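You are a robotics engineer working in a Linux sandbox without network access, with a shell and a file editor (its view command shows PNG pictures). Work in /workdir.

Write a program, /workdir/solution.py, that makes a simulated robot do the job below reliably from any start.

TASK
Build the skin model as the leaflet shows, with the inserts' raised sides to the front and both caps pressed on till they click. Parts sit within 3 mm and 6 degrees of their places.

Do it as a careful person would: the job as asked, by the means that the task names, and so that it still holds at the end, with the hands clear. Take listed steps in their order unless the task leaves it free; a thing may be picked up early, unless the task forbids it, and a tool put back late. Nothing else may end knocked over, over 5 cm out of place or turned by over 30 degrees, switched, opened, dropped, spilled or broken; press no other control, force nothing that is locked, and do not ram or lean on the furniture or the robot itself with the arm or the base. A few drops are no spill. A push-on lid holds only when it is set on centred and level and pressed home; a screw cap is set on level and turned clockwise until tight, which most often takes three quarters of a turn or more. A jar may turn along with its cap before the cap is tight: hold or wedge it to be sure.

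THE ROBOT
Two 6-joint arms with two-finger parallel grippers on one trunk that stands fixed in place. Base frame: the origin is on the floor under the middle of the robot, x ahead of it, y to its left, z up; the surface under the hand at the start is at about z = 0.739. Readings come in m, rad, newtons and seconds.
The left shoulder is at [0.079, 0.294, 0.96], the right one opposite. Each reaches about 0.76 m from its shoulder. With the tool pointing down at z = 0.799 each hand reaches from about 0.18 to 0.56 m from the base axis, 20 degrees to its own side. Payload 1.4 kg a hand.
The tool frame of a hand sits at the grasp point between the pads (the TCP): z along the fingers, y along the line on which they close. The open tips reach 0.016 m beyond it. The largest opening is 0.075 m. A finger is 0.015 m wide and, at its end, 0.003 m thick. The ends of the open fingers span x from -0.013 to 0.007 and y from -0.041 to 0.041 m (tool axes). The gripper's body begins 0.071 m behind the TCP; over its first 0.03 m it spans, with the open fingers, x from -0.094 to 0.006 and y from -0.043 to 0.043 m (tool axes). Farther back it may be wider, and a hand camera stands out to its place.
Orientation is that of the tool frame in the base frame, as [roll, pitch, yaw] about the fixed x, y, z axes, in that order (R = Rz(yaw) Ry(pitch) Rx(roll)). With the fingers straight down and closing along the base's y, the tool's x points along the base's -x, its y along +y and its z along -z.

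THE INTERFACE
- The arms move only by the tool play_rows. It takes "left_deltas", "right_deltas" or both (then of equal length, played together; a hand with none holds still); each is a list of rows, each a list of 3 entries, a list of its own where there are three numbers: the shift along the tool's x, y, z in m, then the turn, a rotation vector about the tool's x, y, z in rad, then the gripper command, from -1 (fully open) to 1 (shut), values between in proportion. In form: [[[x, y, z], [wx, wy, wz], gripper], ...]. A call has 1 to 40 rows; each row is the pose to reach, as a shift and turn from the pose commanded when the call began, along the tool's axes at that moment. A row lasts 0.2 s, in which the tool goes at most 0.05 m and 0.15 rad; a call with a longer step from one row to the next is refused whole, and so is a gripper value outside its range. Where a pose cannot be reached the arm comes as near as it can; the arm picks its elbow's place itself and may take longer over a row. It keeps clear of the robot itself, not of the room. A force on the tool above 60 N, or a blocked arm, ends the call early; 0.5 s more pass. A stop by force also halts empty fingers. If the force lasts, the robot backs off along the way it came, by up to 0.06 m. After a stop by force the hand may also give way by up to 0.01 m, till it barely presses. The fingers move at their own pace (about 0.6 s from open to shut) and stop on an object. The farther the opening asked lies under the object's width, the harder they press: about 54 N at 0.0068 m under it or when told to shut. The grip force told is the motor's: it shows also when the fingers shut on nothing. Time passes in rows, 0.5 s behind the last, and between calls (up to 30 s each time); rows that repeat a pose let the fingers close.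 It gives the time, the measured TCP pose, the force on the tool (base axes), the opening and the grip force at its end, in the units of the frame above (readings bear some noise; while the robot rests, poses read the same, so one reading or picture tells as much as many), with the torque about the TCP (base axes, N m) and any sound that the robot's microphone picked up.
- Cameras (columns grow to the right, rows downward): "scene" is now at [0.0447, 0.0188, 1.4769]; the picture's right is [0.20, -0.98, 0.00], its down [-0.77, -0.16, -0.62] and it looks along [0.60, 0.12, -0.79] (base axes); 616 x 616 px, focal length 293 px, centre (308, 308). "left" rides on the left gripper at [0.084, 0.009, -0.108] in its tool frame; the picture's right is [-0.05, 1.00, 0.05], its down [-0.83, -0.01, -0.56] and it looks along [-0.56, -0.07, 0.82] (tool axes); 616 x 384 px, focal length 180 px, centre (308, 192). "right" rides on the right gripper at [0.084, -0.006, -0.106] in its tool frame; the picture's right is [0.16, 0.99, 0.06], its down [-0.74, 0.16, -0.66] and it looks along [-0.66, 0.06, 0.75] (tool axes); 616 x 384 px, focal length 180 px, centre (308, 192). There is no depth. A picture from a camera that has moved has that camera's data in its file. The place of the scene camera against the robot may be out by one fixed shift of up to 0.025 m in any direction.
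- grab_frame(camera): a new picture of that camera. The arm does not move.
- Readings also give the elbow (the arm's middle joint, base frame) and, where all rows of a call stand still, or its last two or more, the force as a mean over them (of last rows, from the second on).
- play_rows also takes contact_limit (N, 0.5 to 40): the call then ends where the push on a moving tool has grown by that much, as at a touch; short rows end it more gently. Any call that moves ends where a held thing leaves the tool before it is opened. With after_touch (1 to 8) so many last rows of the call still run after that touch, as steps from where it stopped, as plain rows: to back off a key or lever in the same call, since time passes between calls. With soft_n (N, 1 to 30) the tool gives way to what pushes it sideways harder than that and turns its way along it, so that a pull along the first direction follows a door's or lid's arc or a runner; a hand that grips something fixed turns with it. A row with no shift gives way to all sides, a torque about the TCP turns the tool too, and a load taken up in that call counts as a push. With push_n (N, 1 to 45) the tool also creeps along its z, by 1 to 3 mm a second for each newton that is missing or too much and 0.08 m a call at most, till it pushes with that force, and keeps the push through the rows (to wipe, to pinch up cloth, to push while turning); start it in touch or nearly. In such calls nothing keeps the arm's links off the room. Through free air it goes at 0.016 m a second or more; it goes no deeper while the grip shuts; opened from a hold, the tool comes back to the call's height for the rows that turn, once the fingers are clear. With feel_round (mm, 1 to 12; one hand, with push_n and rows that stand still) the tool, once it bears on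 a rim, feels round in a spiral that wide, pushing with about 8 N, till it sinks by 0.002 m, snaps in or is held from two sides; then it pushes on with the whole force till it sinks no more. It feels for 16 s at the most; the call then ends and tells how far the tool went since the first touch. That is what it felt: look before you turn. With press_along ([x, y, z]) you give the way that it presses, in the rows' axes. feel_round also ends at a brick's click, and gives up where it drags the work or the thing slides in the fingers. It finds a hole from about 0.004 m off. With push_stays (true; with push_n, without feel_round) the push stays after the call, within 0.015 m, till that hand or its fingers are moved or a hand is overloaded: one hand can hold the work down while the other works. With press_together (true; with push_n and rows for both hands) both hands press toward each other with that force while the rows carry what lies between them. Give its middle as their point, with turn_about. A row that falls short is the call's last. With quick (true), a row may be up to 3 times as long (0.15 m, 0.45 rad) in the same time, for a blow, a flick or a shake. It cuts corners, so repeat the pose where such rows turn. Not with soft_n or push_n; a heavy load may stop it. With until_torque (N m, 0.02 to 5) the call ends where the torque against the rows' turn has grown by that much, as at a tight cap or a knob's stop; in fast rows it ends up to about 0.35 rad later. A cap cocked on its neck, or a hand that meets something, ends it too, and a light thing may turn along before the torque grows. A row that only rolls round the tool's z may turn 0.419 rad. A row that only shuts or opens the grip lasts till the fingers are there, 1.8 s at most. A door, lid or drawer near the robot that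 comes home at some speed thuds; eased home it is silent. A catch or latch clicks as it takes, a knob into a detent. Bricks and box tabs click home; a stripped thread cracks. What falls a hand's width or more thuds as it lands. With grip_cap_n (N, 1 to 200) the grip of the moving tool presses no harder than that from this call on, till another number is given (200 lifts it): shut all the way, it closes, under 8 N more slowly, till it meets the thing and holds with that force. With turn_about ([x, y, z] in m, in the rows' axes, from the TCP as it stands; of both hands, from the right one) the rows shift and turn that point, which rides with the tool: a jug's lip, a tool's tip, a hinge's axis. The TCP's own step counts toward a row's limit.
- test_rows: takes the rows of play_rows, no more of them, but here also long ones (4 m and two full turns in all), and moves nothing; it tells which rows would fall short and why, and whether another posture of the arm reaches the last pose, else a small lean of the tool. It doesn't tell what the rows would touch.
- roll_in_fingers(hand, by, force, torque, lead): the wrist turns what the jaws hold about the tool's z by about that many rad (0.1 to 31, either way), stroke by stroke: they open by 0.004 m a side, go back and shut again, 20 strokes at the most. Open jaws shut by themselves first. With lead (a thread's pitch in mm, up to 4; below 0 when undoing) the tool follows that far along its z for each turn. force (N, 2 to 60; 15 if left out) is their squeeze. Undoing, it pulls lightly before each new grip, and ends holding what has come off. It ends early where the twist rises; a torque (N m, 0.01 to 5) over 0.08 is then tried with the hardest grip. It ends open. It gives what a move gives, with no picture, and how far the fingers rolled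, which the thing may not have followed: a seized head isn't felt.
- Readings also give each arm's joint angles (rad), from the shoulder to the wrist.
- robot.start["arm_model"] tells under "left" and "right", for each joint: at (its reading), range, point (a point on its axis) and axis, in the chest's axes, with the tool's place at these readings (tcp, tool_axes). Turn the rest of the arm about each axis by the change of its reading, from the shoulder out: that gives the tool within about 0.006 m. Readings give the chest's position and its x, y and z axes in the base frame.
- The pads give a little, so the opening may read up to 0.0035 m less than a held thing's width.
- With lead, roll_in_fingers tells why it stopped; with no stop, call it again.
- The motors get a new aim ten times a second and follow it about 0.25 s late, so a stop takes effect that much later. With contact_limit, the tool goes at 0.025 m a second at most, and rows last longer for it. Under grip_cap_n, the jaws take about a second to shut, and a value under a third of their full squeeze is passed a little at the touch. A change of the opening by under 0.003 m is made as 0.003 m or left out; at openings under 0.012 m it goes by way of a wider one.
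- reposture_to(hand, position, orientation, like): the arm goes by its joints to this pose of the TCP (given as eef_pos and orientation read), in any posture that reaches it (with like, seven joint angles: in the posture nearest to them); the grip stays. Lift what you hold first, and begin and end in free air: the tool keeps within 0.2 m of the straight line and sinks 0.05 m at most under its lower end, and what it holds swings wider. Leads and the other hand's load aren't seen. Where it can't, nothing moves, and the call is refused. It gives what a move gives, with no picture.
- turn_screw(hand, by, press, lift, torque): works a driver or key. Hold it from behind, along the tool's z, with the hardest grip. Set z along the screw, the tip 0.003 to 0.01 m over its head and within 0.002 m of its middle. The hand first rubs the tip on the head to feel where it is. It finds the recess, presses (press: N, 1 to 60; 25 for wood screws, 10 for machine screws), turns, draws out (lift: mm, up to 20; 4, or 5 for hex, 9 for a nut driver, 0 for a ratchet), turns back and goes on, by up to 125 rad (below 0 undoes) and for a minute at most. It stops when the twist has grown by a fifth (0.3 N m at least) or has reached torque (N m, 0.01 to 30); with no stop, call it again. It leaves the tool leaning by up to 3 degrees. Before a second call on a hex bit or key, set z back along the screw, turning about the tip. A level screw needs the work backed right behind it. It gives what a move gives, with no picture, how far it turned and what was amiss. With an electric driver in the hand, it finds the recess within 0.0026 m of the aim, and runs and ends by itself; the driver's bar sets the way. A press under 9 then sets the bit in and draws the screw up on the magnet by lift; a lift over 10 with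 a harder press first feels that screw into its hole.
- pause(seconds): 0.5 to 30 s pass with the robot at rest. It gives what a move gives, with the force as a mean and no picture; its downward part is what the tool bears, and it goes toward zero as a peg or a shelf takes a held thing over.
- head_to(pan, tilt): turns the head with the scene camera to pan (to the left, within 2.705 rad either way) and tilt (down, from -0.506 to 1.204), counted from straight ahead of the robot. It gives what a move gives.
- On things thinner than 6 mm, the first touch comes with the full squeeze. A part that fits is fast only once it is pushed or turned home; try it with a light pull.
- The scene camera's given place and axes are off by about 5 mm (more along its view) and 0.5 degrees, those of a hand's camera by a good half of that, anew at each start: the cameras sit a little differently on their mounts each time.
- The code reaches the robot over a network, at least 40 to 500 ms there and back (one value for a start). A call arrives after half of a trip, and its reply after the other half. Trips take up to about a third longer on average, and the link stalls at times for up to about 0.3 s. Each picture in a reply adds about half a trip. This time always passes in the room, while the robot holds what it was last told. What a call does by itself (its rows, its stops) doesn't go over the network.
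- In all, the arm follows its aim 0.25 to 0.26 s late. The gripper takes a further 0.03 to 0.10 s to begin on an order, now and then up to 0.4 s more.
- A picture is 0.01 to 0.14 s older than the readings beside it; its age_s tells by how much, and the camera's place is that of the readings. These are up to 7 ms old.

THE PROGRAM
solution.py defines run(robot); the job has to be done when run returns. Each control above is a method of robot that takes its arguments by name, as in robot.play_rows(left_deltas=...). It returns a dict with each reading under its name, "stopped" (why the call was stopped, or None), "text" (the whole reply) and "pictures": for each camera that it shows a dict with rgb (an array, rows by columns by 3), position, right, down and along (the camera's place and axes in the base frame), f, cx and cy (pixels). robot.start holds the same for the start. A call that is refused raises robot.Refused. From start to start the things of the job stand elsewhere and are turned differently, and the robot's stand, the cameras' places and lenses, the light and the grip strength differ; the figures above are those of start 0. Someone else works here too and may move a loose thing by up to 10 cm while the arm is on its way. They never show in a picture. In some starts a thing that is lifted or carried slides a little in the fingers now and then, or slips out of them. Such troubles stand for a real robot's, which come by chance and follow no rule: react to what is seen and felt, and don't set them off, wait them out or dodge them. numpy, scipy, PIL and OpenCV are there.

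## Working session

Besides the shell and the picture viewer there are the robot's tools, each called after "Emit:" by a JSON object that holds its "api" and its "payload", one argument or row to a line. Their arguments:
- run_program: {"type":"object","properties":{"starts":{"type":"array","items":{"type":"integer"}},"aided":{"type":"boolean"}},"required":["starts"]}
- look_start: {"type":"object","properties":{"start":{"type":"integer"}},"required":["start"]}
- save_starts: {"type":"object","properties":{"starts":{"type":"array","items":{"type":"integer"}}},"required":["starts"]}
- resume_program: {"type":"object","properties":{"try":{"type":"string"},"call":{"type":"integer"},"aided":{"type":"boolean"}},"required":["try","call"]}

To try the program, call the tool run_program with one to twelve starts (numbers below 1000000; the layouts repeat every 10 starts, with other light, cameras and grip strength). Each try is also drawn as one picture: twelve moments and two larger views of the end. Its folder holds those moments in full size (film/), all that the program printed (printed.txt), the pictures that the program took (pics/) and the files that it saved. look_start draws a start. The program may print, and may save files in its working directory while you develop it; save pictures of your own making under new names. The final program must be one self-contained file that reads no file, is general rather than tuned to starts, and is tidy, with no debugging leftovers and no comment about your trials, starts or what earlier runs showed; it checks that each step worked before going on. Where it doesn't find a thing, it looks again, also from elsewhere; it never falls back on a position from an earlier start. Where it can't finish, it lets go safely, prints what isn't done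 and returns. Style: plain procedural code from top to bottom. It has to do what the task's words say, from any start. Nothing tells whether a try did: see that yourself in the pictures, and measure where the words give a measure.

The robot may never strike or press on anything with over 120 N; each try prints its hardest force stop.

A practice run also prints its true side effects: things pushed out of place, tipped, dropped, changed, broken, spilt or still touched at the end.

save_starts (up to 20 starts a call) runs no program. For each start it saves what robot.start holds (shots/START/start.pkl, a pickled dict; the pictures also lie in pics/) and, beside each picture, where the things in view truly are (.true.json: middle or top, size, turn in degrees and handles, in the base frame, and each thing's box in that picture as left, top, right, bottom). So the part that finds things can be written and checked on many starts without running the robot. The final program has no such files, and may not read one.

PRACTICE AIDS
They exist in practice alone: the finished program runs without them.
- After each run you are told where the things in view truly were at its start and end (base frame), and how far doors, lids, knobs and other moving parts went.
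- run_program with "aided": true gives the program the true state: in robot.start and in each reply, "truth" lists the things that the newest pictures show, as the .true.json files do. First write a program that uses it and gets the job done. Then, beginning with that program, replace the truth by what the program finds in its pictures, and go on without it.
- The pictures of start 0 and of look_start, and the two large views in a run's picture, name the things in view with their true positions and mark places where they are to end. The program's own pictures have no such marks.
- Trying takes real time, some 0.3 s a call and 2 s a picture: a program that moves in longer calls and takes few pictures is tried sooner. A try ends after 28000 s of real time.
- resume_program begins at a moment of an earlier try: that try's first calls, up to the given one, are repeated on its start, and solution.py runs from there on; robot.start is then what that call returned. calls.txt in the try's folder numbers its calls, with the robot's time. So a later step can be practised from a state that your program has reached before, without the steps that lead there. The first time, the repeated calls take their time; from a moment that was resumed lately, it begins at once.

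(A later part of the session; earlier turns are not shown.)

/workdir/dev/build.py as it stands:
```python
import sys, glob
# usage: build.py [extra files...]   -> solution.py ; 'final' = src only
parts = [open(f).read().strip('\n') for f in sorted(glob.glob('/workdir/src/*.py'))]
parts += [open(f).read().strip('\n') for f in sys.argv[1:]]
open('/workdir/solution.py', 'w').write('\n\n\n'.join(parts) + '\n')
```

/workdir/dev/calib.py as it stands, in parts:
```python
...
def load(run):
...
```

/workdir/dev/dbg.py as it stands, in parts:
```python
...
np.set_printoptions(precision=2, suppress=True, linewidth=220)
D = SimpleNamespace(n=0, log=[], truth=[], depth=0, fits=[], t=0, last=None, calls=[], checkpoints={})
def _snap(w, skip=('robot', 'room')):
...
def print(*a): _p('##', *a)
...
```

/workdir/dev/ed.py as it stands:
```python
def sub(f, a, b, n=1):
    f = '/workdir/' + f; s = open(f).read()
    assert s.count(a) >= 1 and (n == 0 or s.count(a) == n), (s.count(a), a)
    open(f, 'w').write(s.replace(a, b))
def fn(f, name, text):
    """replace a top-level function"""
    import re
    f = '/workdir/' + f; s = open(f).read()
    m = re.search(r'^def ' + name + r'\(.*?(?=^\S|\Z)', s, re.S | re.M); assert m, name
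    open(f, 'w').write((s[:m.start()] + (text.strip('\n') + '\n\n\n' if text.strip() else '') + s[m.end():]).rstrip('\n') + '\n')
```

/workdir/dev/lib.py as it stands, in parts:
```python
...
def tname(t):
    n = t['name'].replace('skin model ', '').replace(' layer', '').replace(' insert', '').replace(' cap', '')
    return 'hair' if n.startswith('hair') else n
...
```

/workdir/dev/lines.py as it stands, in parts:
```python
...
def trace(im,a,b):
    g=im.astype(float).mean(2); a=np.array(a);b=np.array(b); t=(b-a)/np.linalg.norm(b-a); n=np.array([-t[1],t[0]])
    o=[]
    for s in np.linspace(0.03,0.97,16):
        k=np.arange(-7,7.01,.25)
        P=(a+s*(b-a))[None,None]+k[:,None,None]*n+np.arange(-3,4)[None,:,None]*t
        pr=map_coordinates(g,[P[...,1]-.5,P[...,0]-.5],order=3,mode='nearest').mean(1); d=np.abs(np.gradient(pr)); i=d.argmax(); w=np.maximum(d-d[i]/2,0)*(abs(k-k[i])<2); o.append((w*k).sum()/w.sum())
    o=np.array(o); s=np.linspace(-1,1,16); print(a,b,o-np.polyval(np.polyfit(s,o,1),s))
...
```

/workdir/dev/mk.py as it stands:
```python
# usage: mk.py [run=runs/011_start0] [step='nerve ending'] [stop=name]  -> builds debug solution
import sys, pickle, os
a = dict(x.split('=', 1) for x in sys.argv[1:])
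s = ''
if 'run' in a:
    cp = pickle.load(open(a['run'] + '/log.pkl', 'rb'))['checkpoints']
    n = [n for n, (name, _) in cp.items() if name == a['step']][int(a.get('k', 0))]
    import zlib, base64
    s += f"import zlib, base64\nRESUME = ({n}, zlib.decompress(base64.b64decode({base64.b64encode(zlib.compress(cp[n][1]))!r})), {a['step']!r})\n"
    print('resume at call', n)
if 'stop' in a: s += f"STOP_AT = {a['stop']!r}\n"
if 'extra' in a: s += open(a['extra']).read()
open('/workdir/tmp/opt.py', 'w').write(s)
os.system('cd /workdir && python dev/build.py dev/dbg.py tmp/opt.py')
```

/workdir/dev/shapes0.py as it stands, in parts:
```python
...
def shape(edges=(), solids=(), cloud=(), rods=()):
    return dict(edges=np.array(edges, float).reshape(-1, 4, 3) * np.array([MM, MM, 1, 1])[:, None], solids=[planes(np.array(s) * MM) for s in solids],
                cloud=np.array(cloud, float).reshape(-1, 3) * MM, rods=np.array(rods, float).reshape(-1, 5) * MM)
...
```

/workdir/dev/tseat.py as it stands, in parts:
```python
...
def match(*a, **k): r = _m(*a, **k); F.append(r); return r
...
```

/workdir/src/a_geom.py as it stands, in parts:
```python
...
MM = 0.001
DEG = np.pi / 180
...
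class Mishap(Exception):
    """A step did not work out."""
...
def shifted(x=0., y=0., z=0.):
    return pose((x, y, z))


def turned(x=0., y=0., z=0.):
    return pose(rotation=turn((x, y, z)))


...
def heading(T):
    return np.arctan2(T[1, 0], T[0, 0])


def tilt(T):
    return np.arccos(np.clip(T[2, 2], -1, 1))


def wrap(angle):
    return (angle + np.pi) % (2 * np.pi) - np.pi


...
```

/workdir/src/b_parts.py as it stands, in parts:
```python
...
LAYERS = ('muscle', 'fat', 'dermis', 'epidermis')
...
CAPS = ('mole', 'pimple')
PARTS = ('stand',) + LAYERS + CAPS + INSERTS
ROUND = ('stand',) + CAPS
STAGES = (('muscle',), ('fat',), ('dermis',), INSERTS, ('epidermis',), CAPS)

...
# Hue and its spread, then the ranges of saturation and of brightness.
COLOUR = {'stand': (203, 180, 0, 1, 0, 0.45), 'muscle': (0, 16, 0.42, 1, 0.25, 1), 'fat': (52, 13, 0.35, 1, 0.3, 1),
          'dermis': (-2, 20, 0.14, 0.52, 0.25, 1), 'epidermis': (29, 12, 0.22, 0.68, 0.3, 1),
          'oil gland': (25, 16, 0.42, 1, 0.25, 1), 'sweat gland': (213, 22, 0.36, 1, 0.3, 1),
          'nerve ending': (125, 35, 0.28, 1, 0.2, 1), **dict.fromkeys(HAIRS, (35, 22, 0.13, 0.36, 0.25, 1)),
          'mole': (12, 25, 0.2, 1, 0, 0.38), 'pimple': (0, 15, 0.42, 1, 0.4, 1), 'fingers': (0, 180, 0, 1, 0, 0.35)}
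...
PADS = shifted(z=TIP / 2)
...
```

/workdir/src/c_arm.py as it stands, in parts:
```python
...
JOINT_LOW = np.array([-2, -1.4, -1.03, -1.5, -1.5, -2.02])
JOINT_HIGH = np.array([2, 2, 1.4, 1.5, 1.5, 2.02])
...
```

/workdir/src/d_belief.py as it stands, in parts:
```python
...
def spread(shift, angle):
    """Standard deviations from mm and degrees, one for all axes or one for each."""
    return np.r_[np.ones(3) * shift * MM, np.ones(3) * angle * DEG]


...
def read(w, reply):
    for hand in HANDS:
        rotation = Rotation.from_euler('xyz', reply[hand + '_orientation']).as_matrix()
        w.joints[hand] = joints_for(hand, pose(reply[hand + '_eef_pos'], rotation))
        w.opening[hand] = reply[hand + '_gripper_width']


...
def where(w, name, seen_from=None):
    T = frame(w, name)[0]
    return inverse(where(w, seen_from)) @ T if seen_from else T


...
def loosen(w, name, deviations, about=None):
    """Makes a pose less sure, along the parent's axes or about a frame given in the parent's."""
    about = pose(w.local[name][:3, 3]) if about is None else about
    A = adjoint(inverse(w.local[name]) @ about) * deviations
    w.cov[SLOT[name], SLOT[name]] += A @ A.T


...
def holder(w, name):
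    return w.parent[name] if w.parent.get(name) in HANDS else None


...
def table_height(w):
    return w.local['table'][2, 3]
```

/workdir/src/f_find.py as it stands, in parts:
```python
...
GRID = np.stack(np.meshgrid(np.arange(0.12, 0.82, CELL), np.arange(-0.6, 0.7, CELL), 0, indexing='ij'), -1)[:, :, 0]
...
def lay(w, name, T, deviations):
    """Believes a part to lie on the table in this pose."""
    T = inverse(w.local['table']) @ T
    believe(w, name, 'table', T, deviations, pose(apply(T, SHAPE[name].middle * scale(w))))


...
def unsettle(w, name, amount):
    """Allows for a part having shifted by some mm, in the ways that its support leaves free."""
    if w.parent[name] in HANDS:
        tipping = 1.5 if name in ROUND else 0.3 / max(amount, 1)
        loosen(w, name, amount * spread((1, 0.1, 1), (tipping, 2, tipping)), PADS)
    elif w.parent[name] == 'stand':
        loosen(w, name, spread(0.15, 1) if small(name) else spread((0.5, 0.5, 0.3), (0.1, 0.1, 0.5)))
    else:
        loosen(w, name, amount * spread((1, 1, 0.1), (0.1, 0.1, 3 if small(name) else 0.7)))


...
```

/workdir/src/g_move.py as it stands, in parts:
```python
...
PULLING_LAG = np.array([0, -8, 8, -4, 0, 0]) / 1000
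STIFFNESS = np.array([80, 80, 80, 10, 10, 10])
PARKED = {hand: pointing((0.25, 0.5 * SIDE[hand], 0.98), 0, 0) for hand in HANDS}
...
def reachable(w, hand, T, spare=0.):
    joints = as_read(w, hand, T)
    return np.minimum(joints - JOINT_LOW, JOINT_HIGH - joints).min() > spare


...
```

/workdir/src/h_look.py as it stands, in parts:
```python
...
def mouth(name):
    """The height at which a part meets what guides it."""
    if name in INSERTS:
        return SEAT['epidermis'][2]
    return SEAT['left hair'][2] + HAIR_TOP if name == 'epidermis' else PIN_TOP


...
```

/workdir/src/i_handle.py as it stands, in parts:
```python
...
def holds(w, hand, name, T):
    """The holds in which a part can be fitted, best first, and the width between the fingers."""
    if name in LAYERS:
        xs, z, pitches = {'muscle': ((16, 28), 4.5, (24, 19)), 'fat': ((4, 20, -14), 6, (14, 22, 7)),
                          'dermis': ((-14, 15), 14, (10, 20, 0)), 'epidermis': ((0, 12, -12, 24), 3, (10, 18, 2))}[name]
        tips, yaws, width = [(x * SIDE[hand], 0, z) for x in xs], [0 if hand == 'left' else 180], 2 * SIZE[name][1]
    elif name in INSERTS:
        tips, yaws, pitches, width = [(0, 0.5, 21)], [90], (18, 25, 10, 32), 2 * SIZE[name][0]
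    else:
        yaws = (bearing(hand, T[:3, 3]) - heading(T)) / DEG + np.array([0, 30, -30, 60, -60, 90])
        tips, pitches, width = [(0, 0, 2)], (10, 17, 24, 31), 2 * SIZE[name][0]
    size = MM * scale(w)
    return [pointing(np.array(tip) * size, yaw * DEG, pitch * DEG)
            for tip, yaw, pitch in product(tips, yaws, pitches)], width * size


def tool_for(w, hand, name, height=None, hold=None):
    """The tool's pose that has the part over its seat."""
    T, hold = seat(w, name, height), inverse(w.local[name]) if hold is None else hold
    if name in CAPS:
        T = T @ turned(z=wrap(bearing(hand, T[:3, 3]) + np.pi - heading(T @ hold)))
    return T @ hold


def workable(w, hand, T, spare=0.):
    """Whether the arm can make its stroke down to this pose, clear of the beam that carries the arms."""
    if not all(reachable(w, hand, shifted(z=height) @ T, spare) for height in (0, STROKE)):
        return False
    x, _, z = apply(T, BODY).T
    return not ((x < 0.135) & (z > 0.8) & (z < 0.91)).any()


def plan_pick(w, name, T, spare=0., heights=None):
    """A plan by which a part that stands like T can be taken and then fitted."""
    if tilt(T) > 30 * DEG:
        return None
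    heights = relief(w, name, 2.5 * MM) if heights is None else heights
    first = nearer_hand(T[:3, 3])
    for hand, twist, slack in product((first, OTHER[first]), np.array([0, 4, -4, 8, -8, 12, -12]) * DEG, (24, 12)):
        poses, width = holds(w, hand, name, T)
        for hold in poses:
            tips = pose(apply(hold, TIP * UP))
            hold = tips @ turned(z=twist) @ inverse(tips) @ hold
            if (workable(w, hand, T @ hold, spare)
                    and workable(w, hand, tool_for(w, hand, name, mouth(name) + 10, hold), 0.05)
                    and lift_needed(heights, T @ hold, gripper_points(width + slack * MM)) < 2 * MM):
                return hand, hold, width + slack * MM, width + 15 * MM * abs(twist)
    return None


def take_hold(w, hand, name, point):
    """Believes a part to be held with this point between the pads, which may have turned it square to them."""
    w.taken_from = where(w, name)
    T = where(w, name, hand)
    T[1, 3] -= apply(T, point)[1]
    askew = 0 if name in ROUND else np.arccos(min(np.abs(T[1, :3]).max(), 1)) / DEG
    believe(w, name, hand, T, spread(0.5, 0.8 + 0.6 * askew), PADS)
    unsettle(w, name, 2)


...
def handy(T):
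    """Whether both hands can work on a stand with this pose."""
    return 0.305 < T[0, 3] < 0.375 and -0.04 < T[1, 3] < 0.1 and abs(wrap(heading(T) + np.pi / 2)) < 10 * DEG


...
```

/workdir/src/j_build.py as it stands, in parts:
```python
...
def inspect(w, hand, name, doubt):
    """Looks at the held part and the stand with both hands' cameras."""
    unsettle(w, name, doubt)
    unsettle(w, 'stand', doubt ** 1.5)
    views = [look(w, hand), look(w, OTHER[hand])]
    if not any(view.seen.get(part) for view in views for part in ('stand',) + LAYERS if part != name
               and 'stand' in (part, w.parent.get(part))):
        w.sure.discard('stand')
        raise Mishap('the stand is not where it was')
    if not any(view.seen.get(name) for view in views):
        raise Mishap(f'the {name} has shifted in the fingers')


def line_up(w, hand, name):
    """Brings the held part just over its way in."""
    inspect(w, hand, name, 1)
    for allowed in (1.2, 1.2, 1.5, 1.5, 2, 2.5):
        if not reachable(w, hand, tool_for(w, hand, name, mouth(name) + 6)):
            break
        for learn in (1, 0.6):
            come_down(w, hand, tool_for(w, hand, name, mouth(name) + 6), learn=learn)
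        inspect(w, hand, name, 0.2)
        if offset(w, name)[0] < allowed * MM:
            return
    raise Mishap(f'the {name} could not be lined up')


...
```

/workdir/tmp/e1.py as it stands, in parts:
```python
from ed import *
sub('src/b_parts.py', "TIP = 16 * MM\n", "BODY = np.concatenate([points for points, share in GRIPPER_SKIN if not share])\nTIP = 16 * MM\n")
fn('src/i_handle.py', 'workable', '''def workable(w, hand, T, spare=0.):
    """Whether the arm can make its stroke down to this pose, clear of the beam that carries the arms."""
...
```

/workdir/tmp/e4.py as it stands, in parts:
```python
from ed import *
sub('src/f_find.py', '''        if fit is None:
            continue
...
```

```bash
cd /workdir && cat > dev/elbow.py <<'EOF'
exec(open('/workdir/dev/lib.py').read())
import re
for r in sys.argv[1:]:
    if not os.path.exists(r + '/log.pkl'): continue
    d = pickle.load(open(r + '/log.pkl', 'rb')); calls = {c[0]: c for c in d['calls']}; out = {}; pk = {}; name = 'stand'
    for l in open(r + '/trace.txt'):
        m = re.match(r'\s*(\d+)\s+==== STEP (.*) t ', l)
        if m: name = m[2]
        m = re.match(r'\s*(\d+)\s+(down ([lr]) .*deeper|grip ([lr]) 0 )', l)
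        if m:
            w = SimpleNamespace(joints={}, opening={}); read(w, calls[int(m[1])][3]); q = w.joints['left' if 'l' in (m[3], m[4]) else 'right']
            reach = lambda e: np.sqrt(.264 ** 2 + .2522 ** 2 + 2 * .264 * .2522 * np.cos(e + np.arctan2(.245, .06)))
            (out if m[3] else pk).setdefault(name, round((reach(-1.03) - reach(q[2])) / MM))
    tl = []
    for n, cam, b, a, truth in d['looks']:
        a = SimpleNamespace(**pickle.loads(a))
        for c in CAPS:
            t = [t for t in truth if tname(t) == c]
            if holder(a, c) and t: tl.append((t[0]['tilt'], round(tilt(where(a, c)) / DEG)))
    print(r[6:8], r[-2:], 'place', *out.values(), '| pick', *pk.values(), '| cap true tilt', *[t for t, _ in tl[::2]][:14])
EOF
./py dev/elbow.py runs/021* runs/022*
```

```text
21 30 place 143 108 88 155 115 91 137 74 80 48 120 | pick 125 30 8 155 141 163 52 92 1 37 50 | cap true tilt 1 3 3 1 3 3
21 31 place 128 102 112 119 89 74 116 55 58 19 81 | pick 32 18 3 145 140 143 72 52 4 42 50 | cap true tilt 2 3 3 0 2 2
21 32 place 148 128 145 114 79 54 92 32 83 31 66 | pick 139 48 0 185 167 195 80 123 2 102 84 | cap true tilt 1 5 4 1 3 7 6 5 5
21 35 place 136 | pick 99 | cap true tilt
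21 36 place 156 133 130 145 100 74 125 59 101 30 89 | pick 175 64 4 135 119 139 31 65 12 31 46 | cap true tilt 1 2 2 2 2 1 2 2
21 37 place 163 144 104 98 50 37 86 27 23 18 61 | pick 133 57 3 198 178 212 88 171 3 108 96 | cap true tilt 1 2 1 0 0 1 1
21 38 place 139 113 111 147 96 78 127 61 61 48 89 | pick 171 11 4 109 100 110 15 31 10 49 57 | cap true tilt 2 4 4 0 4 5 5 4
22 40 place 140 119 113 158 112 95 136 69 77 54 114 | pick 126 30 9 159 141 168 50 88 6 43 57 | cap true tilt 1 1 3 1 3 4
22 41 place 130 104 102 155 115 93 138 73 103 67 98 | pick 39 16 3 145 140 147 53 70 8 41 45 | cap true tilt 0 3 7 7 6 1 1 1 2 2 2 2
22 42 place 155 132 130 114 73 47 95 26 73 41 66 | pick 44 46 10 190 172 203 81 126 3 101 83 | cap true tilt 1 2 1 1 1 2 2
22 43 place 129 101 136 154 110 88 133 62 72 36 105 | pick 90 9 3 153 145 152 58 77 12 44 53 | cap true tilt 1 1 1 1 2 3
22 44 place 142 135 131 108 59 39 87 27 48 -1 53 | pick 227 100 22 163 161 162 78 112 2 83 55 | cap true tilt 2 6 10 11 11 5 22 13 5 6 2 0 1 6
22 45 place 151 107 95 147 103 80 127 58 93 45 97 | pick 100 7 13 185 160 204 70 130 10 66 86 | cap true tilt 1 2 2 1 0 0
22 46 place 144 118 87 155 112 87 132 66 101 48 99 | pick 174 63 3 137 122 146 69 32 6 29 43 | cap true tilt 0 1 2 1 3 2
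22 47 place 175 154 110 113 69 44 90 33 35 30 63 | pick 133 56 4 196 177 215 136 116 6 106 95 | cap true tilt 2 2 17 9 8 6 5 3 1 2 2 1
22 48 place 143 126 120 141 99 79 120 57 62 33 74 | pick 93 20 19 106 99 106 27 14 9 48 54 | cap true tilt 1 0 1 1 4 4
22 49 place 148 126 139 155 108 90 132 65 72 70 93 | pick 165 35 0 134 125 134 39 54 10 49 57 | cap true tilt 1 5 17 10 1 4 2
```

```bash
cd /workdir && ./py - <<'EOF'
from ed import *
sub('src/f_find.py', """        tipping = 1.5 if name in ROUND else 0.3 / max(amount, 1)
        loosen(w, name, amount * spread((1, 0.1, 1), (tipping, 2, tipping)), PADS)
""", """        tipping = 1.5 if name == 'stand' else 0.3 / max(amount, 1)
        loosen(w, name, amount * spread((1, 0.1, 1), (tipping, tipping if name in CAPS else 2, tipping)), PADS)
""")
sub('src/g_move.py', "    return np.minimum(joints - JOINT_LOW, JOINT_HIGH - joints).min() > spare", "    return (np.minimum(joints - JOINT_LOW, JOINT_HIGH - joints) > spare).all()")
sub('src/g_move.py', "STIFFNESS =", "ROOM_TO_CORRECT = np.array([0.05, 0.05, 0.22, 0.05, 0.05, 0.05])\nSTIFFNESS =")
sub('src/i_handle.py', "mouth(name) + 10, hold), 0.05)", "mouth(name) + 10, hold), ROOM_TO_CORRECT)")
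sub('src/i_handle.py', "0 if name in ROUND else", "0 if name == 'stand' or name in CAPS else")
sub('src/b_parts.py', "ROUND = ('stand',) + CAPS\n", "")
EOF
cat > dev/thandy.py <<'EOF'
exec(open('/workdir/dev/lib.py').read())
for r in sys.argv[1:]:
    cps = pickle.load(open(r + '/log.pkl', 'rb'))['checkpoints']; out = []
    for n, (name, s) in cps.items():
        w = SimpleNamespace(**pickle.loads(s)); hand = 'left' if name in LAYERS[:3] else 'right'; res = []
        for x, y, a in product((0.305, 0.375), (-0.04, 0.1), (-10, 10)):
            lay(w, 'stand', shifted(x, y, table_height(w)) @ turned(z=(a - 90) * DEG), spread(1, 1))
            ok = [workable(w, hand, tool_for(w, hand, name, mouth(name) + 10, h), ROOM_TO_CORRECT) for h in holds(w, hand, name, where(w, name))[0]]
            res.append(ok.index(True) if any(ok) else 'X')
        if any(res): out.append(name[:6] + ' ' + ''.join(map(str, res)))
    print(r[-2:], out)
EOF
./py dev/thandy.py runs/022*
```

```text
40 ['sweat  00000010', 'oil gl 001000X1', 'left h 00X100X3', 'epider 0011007X', 'mole 00220033', 'pimple 00000011']
41 ['sweat  00000010', 'oil gl 001000X1', 'left h 00X100X3', 'epider 001100XX', 'mole 00210033', 'pimple 00000011']
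42 ['sweat  00000010', 'oil gl 001000X1', 'left h 00X100X3', 'epider 0000007X', 'mole 00210033', 'pimple 00000001']
43 ['sweat  00000010', 'oil gl 001000X1', 'left h 00X100X3', 'epider 001100XX', 'mole 00220033', 'pimple 00000011']
44 ['sweat  00000030', 'oil gl 003000X1', 'left h 00X100X3', 'epider 001100XX', 'mole 00220033', 'pimple 00000011']
45 ['sweat  00000010', 'oil gl 001000X1', 'left h 00X100X3', 'epider 001100XX', 'mole 00220033', 'pimple 00000011']
46 ['sweat  00000010', 'oil gl 001000X1', 'left h 00X100X3', 'epider 0000007X', 'mole 00210033', 'pimple 00000001']
47 ['sweat  00000010', 'oil gl 001000X1', 'left h 00X100X3', 'epider 0000007X', 'mole 00210033', 'pimple 00000001']
48 ['sweat  00000010', 'oil gl 000000X1', 'left h 00X100X3', 'epider 0000007X', 'mole 00110032', 'pimple 00000001']
49 ['sweat  00000010', 'oil gl 000000X1', 'left h 00X000X3', 'epider 0000007X', 'mole 00110032', 'pimple 00000001']
```

```bash
cd /workdir && cat > dev/thandy.py <<'EOF'
exec(open('/workdir/dev/lib.py').read())
for r in sys.argv[1:]:
    cps = pickle.load(open(r + '/log.pkl', 'rb'))['checkpoints']; out = []
    for n, (name, s) in cps.items():
        if name not in ('left hair', 'epidermis'): continue
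        w = SimpleNamespace(**pickle.loads(s)); hand = 'right'
        for spare in (ROOM_TO_CORRECT, 0.05):
            res = []
            for x in (0.32, 0.34, 0.36, 0.375):
                for a in (-10, -5, 0, 5, 10):
                    for y in np.arange(0.16, -0.02, -0.005):
                        lay(w, 'stand', shifted(x, y, table_height(w)) @ turned(z=(a - 90) * DEG), spread(1, 1))
                        if any(workable(w, hand, tool_for(w, hand, name, mouth(name) + 10, h), spare) for h in holds(w, hand, name, where(w, name))[0]): break
                    res.append(round(y / MM))
                res.append('|')
            print(r[-2:], name, *res)
EOF
./py dev/thandy.py runs/022*44 runs/022*41
```

```text
44 left hair 70 85 95 105 120 | 65 75 90 100 115 | 55 70 80 95 105 | 50 60 75 85 100 |
44 left hair 85 95 105 120 130 | 75 90 100 110 125 | 70 80 90 105 115 | 60 75 85 100 110 |
44 epidermis 135 130 130 125 120 | 120 120 115 110 105 | 105 100 100 95 90 | 90 90 85 80 75 |
44 epidermis 145 145 140 140 135 | 135 130 130 125 120 | 120 115 110 110 105 | 105 105 100 95 90 |
41 left hair 75 90 100 110 125 | 70 80 95 105 120 | 60 75 85 100 110 | 55 65 80 90 105 |
41 left hair 90 100 110 125 135 | 80 95 105 115 130 | 75 85 95 110 120 | 65 80 90 105 115 |
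41 epidermis 140 135 135 130 125 | 125 120 120 115 110 | 110 105 105 100 95 | 95 95 90 85 80 |
41 epidermis 150 150 145 145 140 | 140 135 135 130 125 | 125 120 115 115 110 | 110 110 105 100 95 |
```

```bash
cd /workdir && ./py - <<'EOF'
from ed import *
sub('src/i_handle.py', "0.305 < T[0, 3] < 0.375 and -0.04 < T[1, 3] < 0.1 and abs(wrap(heading(T) + np.pi / 2)) < 10 * DEG", "0.305 < T[0, 3] < 0.37 and -0.04 < T[1, 3] < 0.092 and abs(wrap(heading(T) + np.pi / 2)) < 7 * DEG")
EOF
cat > dev/thandy.py <<'EOF'
exec(open('/workdir/dev/lib.py').read())
for r in sys.argv[1:]:
    cps = pickle.load(open(r + '/log.pkl', 'rb'))['checkpoints']; out = []
    for n, (name, s) in cps.items():
        w = SimpleNamespace(**pickle.loads(s))
        for side in (1, -1):
            res = []
            for x, y, a in product((0.305, 0.37), (-0.04, 0.092), (-7, 7)):
                lay(w, 'stand', shifted(x, y, table_height(w)) @ turned(z=(a - 90) * DEG), spread(1, 1))
                p = plan_pick(w, name, shifted(0.45, 0.3 * side, table_height(w) + 3 * MM) @ turned(z=-np.pi / 2), 0, np.zeros(GRID.shape[:2]))
                res.append(p[0][0] if p else 'X')
            if 'X' in res: out.append(name[:6] + ' ' + ''.join(map(str, res)))
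    print(r[-2:], out)
EOF
./py dev/thandy.py runs/022*4[0145]
```

```text
40 ['left h rrrrrrXr']
41 ['left h rrrrrrXr']
44 ['left h rrrrrrXr']
45 ['left h rrrrrrXr']
```

```bash
cd /workdir && sed -i 's/\[90\], (18, 25, 10, 32), 2/[90], (18, 25, 10, 32, 39), 2/' src/i_handle.py && ./py dev/thandy.py runs/022*4[04]; cat > dev/st.sh <<'EOF'
# st.sh run from to : compact trace between calls
awk -v a=$2 -v b=$3 '$1>=a && $1<=b' $1/trace.txt | grep -v "^ *[0-9]* *\(offset\|bring\|fetch\|watch\|enter\)" | sed 's/ \(derm\|fat\|musc\|epid\|stan\)+([^)]*)//g; s/\[[0-9. -]*\] err \[[0-9. -]*\] [0-9.]* //; s/  */ /g' | cut -c1-140
EOF
sh dev/st.sh runs/022_start45 148 170; ./py dev/ov.py runs/022_start45 t/a.png 4 "156:sweat gland,45" "157:sweat gland,45" "166:sweat gland,45" "167:sweat gland,45"
```

```text
40 []
44 []
 148 down r F [-0. -2. 1.] rel [-0.3 -0.9 20.6 -0.1 0.1 0. ] 
 148 line_up right sweat gland
 149 look r swea+(0.68 0.20 2.7 x4 n77)
 150 look l swea+(0.91 0.60 1.7 x2 n49)
 151 down r F [-0. 0. 1.] rel [ 0.5 0.8 6.5 0.1 -0.1 0.2] 
 152 down r F [-0. -1. 1.] rel [-0.1 -0.5 6. -0. -0.2 -0.2] 
 153 look r swea+(0.94 0.41 0.8 x2 n62)
 154 look l swea+(0.72 0.79 0.5 x2 n45)
 155 down r F [-0. -0. 2.] rel [-0.2 -0.7 -7.7 -0.1 0.1 0.2] deeper
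 156 look r swea-(0.29 0.24 3.0 x4 n57)
 157 look l swea-(0.39 0.00 3.2 x4 n104)
 157 ## Trying again: the sweat gland has shifted in the fingers.
 157 fit_in right sweat gland
 158 down r F [ 0. -1. 2.] rel [-0.4 0.1 22.4 0.1 0.1 -0.2] 
 158 line_up right sweat gland
 159 look r swea+(0.69 0.13 0.4 x4 n64)
 160 look l swea+(0.95 0.80 0.6 x2 n49)
 161 down r F [-0. 1. 1.] rel [-0.1 -0.8 5.7 -0.2 -0.1 -0. ] 
 162 down r F [-0. -1. 1.] rel [0.3 0.7 6.1 0.4 0.1 0.1] 
 163 look r swea+(0.86 0.39 0.5 x4 n63)
 164 look l swea+(0.87 0.73 1.7 x2 n45)
 165 down r F [ 0. -1. 2.] rel [-0.2 -0.4 -7.7 -0.2 0.2 0.2] deeper
 166 look r swea-(0.48 0.14 4.6 x4 n137)
 167 look l swea-(0.42 0.00 3.2 x4 n100)
 167 ## Trying again: the sweat gland has shifted in the fingers.
 167 put right sweat gland
 168 down r F [ 0. -1. 2.] 
 169 look r swea+(0.94 0.40 0.6 x2 n62)
 170 down r F [1. 0. 2.] 
```

View /workdir/t/a.png

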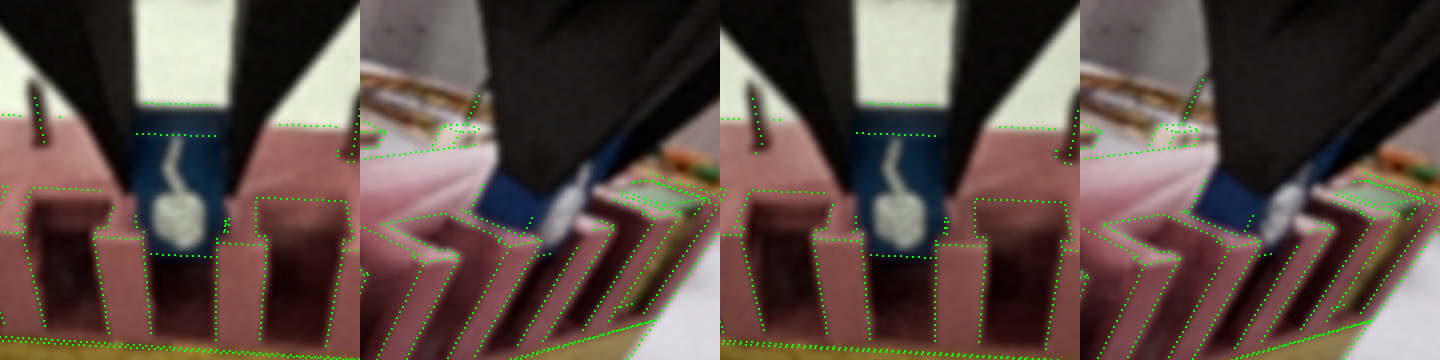

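```bash
cd /workdir && ./py - <<'EOF'
from ed import *
sub('src/j_build.py', '''    """Looks at the held part and the stand with both hands' cameras."""''', '''    """Looks at the held part and the stand with both hands' cameras; tells whether the part was made out."""''')
sub('src/j_build.py', """    if not any(view.seen.get(name) for view in views):
        raise Mishap(f'the {name} has shifted in the fingers')
""", """    return any(view.seen.get(name) for view in views)
""")
sub('src/j_build.py', """        inspect(w, hand, name, 0.2)
        if offset""", """        if not inspect(w, hand, name, 0.2):
            raise Mishap(f'the {name} has shifted in the fingers')
        if offset""")
sub('src/j_build.py', """    inspect(w, hand, name, 1)
    for allowed""", """    if not (inspect(w, hand, name, 1) or inspect(w, hand, name, 3)):
        raise Mishap(f'the {name} has shifted in the fingers')
    for allowed""")
sub('src/b_parts.py', "(213, 22, 0.36, 1, 0.3, 1)", "(213, 22, 0.4, 1, 0.2, 1)")
sub('src/b_parts.py', "(125, 35, 0.28, 1, 0.2, 1)", "(125, 35, 0.28, 1, 0.15, 1)")
sub('src/b_parts.py', "'muscle': (0, 16, 0.42, 1, 0.25, 1)", "'muscle': (0, 16, 0.42, 1, 0.17, 1)")
EOF
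cat dev/tscene.py 2>/dev/null | head -40; ls dev
```

```text
armerr.py
armerr2.py
build.py
bundle.py
calib.py
calls.py
col.py
dbg.py
drop1.py
drops.py
ed.py
elbow.py
ev.py
ex1.py
ex2.py
ex3.py
ex4.py
ex5.py
exbase.py
faces.py
faces2.py
fing.py
gal.py
held.py
kin.py
kin0.py
lib.py
lines.py
logpics.py
mk.py
ov.py
pnp0.py
reach.py
rec.sh
relief.py
replay.py
shapes0.py
sheet.py
show.py
st.sh
t1.py
tfind.py
tfind2.py
tfind3.py
thandy.py
tips.py
tips2.py
tjudge.py
tplan.py
truth.py
tseat.py
tshots.py
ttrack.py
vis0.py
```

```bash
cd /workdir && cat dev/tshots.py; sh dev/st.sh runs/022_start48 28 60
```

```text
exec(open('/workdir/dev/lib.py').read())
bad=0
for s in range(int(sys.argv[1]),40,2):
    st=pickle.load(open(f'shots/{s}/start.pkl','rb')); tr=json.load(open(f'shots/{s}/pics/000_scene.true.json'))['things']
    w=new_world(SimpleNamespace(start=st))
    p=st['pictures']['scene']; believe(w,'scene camera',None,camera_pose(p),spread(12,0.7)); v=make_view('scene camera',p)
    for n in PARTS: find(w,v,n,toppled=False)
    E=errors(w,tr); med=np.median([e[:2] for e in E.values()],0)
    o=[f"{n[:5]} {E[n].round().astype(int)[:4] if n in E else None}" for n in PARTS[4:] if n not in E or norm(E[n][:2]-med)>12 or abs(E[n][3])>25]
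    if o: print(s,*o)
 28 look r
 28 locate muscle
 29 down l F [1. 0. 1.] 
 30 grip l 75 74.9
 31 look l
 31 pick muscle left
 32 down l F [-0. 0. 2.] 
 33 grip l 73 74.9
 34 look l
 35 down l F [-3. 0. 2.] 
 36 down l F [-0. -0. 2.] 
 37 down l F [ 0. -0. 1.] 
 38 grip l 0 47.9
 39 move l F [ 1. -1. -3.] 
 39 fit_in left muscle
 40 down r F [ 0. -1. 1.] 
 41 grip r 14 13.7
 42 !! stopped in row 7 (left hand): the held thing left the tool; the commanded pose is now the measured one ['stopped in row 7 (left hand)
 43 ## Trying again: the muscle slipped out of the fingers.
 43 locate muscle
 44 down l F [ 1. -1. 1.] 
 45 grip l 75 74.9
 46 look l
 46 find muscle True [493. 278. 755.] -93 0 ([0.487, 0.276, 0.757], -94.0, 0)
 47 down l F [-0. 1. 1.] 
 48 look l
 48 find muscle True [493. 278. 755.] -93 0 ([0.487, 0.276, 0.757], -94.0, 0)
 48 pick muscle left
 49 down l F [0. 0. 1.] 
 50 grip l 73 74.9
 51 look l
 52 down l F [2. 0. 1.] 
 53 grip l 0 47.9
 54 move l F [ 0. -0. -2.] 
 54 fit_in left muscle
 55 down l F [1. 0. 0.] rel [-1.2 -1.2 17.2 -0.6 0.6 0.2] 
 55 line_up left muscle
 56 look l
 57 look r
 58 down l F [ 0. -1. 0.] rel [-0. -1.4 6.6 -0. -0.2 0.2] 
 59 down l F [1. 0. 1.] rel [ 0.6 0.6 6.8 -0.1 0.2 -0.3] 
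 60 look l
```

```bash
cd /workdir && (./py dev/tshots.py 0 & ./py dev/tshots.py 1; wait); rm tmp/cases.pkl; ./py dev/tfind3.py "sweat|nerve|muscle" 1; ./py dev/replay.py runs/022*
```

```text
2 oil g [-17  12   1 175]
12 left  [-14  20   0  26]
14 nerve [ -2  18  -7 151] oil g [  -2   17   -7 -167]
18 nerve [  7  -1  -1 168]
22 epide None
26 right [  14  -10   -4 -117] left  [  16   -7   -4 -110]
28 right None left  None
34 left  [-7  3 -7 32]
38 epide [ -68 -182   -2   93]
9 nerve [ 17 -11   9 170]
11 pimpl [ -64 -274   -7    0] nerve None oil g [  6 -12  -7 163] left  [ -47 -200   -6  -92]
19 left  [  0  12   5 154]
23 epide [ -8  36  -2 180] pimpl [-86 -40  -2   0] oil g [ -35 -158   -1  112] left  [ -11    4   -1 -163]
25 left  [ 2 18 -9 45]
29 oil g [-17  15   4 175]
39 nerve [  6 -28  10 160] sweat [  4 -27  10 170]

 0 of 91 yaw sd 0.97
22_41  fat@81[-1.7 -0.4 1.7 0.8 -1. ] pimpl@379[ 1.6 1.3 0.4 -0.6 -1.1]; 22_44  muscl@50[ 1.1 2.1 -0.9 0.1 0.3]; 22_45  fat@75[-0.1 -2. 0.6 -0.4 0.3]; 
unseen {'stan': 2, 'musc': 86, 'fat': 18, 'swea': 4, 'oil ': 1, 'derm': 1, 'nerv': 2, 'mole': 1}
muscle 36 mean [-0.25 -0.04  0.27 -0.09  0.27] sd [0.59 0.77 0.56 0.35 0.51]
nerve ending 46 mean [ 0.19  0.04  0.54  0.   -0.02] sd [0.55 0.41 0.42 0.65 0.56]
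mole 19 mean [ 0.17 -0.17  0.35 -0.85 -0.11] sd [0.66 0.62 0.53 0.8  0.55]
stan 0.978/1.13 musc 0.915/0.95 fat 0.857/1.11 derm 0.791/1.34 epid 0.879/1.16 mole 0.920/1.04 pimp 0.948/1.01 nerv 0.863/0.94 swea 0.864/0.80 oil  0.863/0.71 righ 0.889/0.84 left 0.880/0.87
```

```bash
cd /workdir && ./py dev/mk.py
```

```text
(no output)
```

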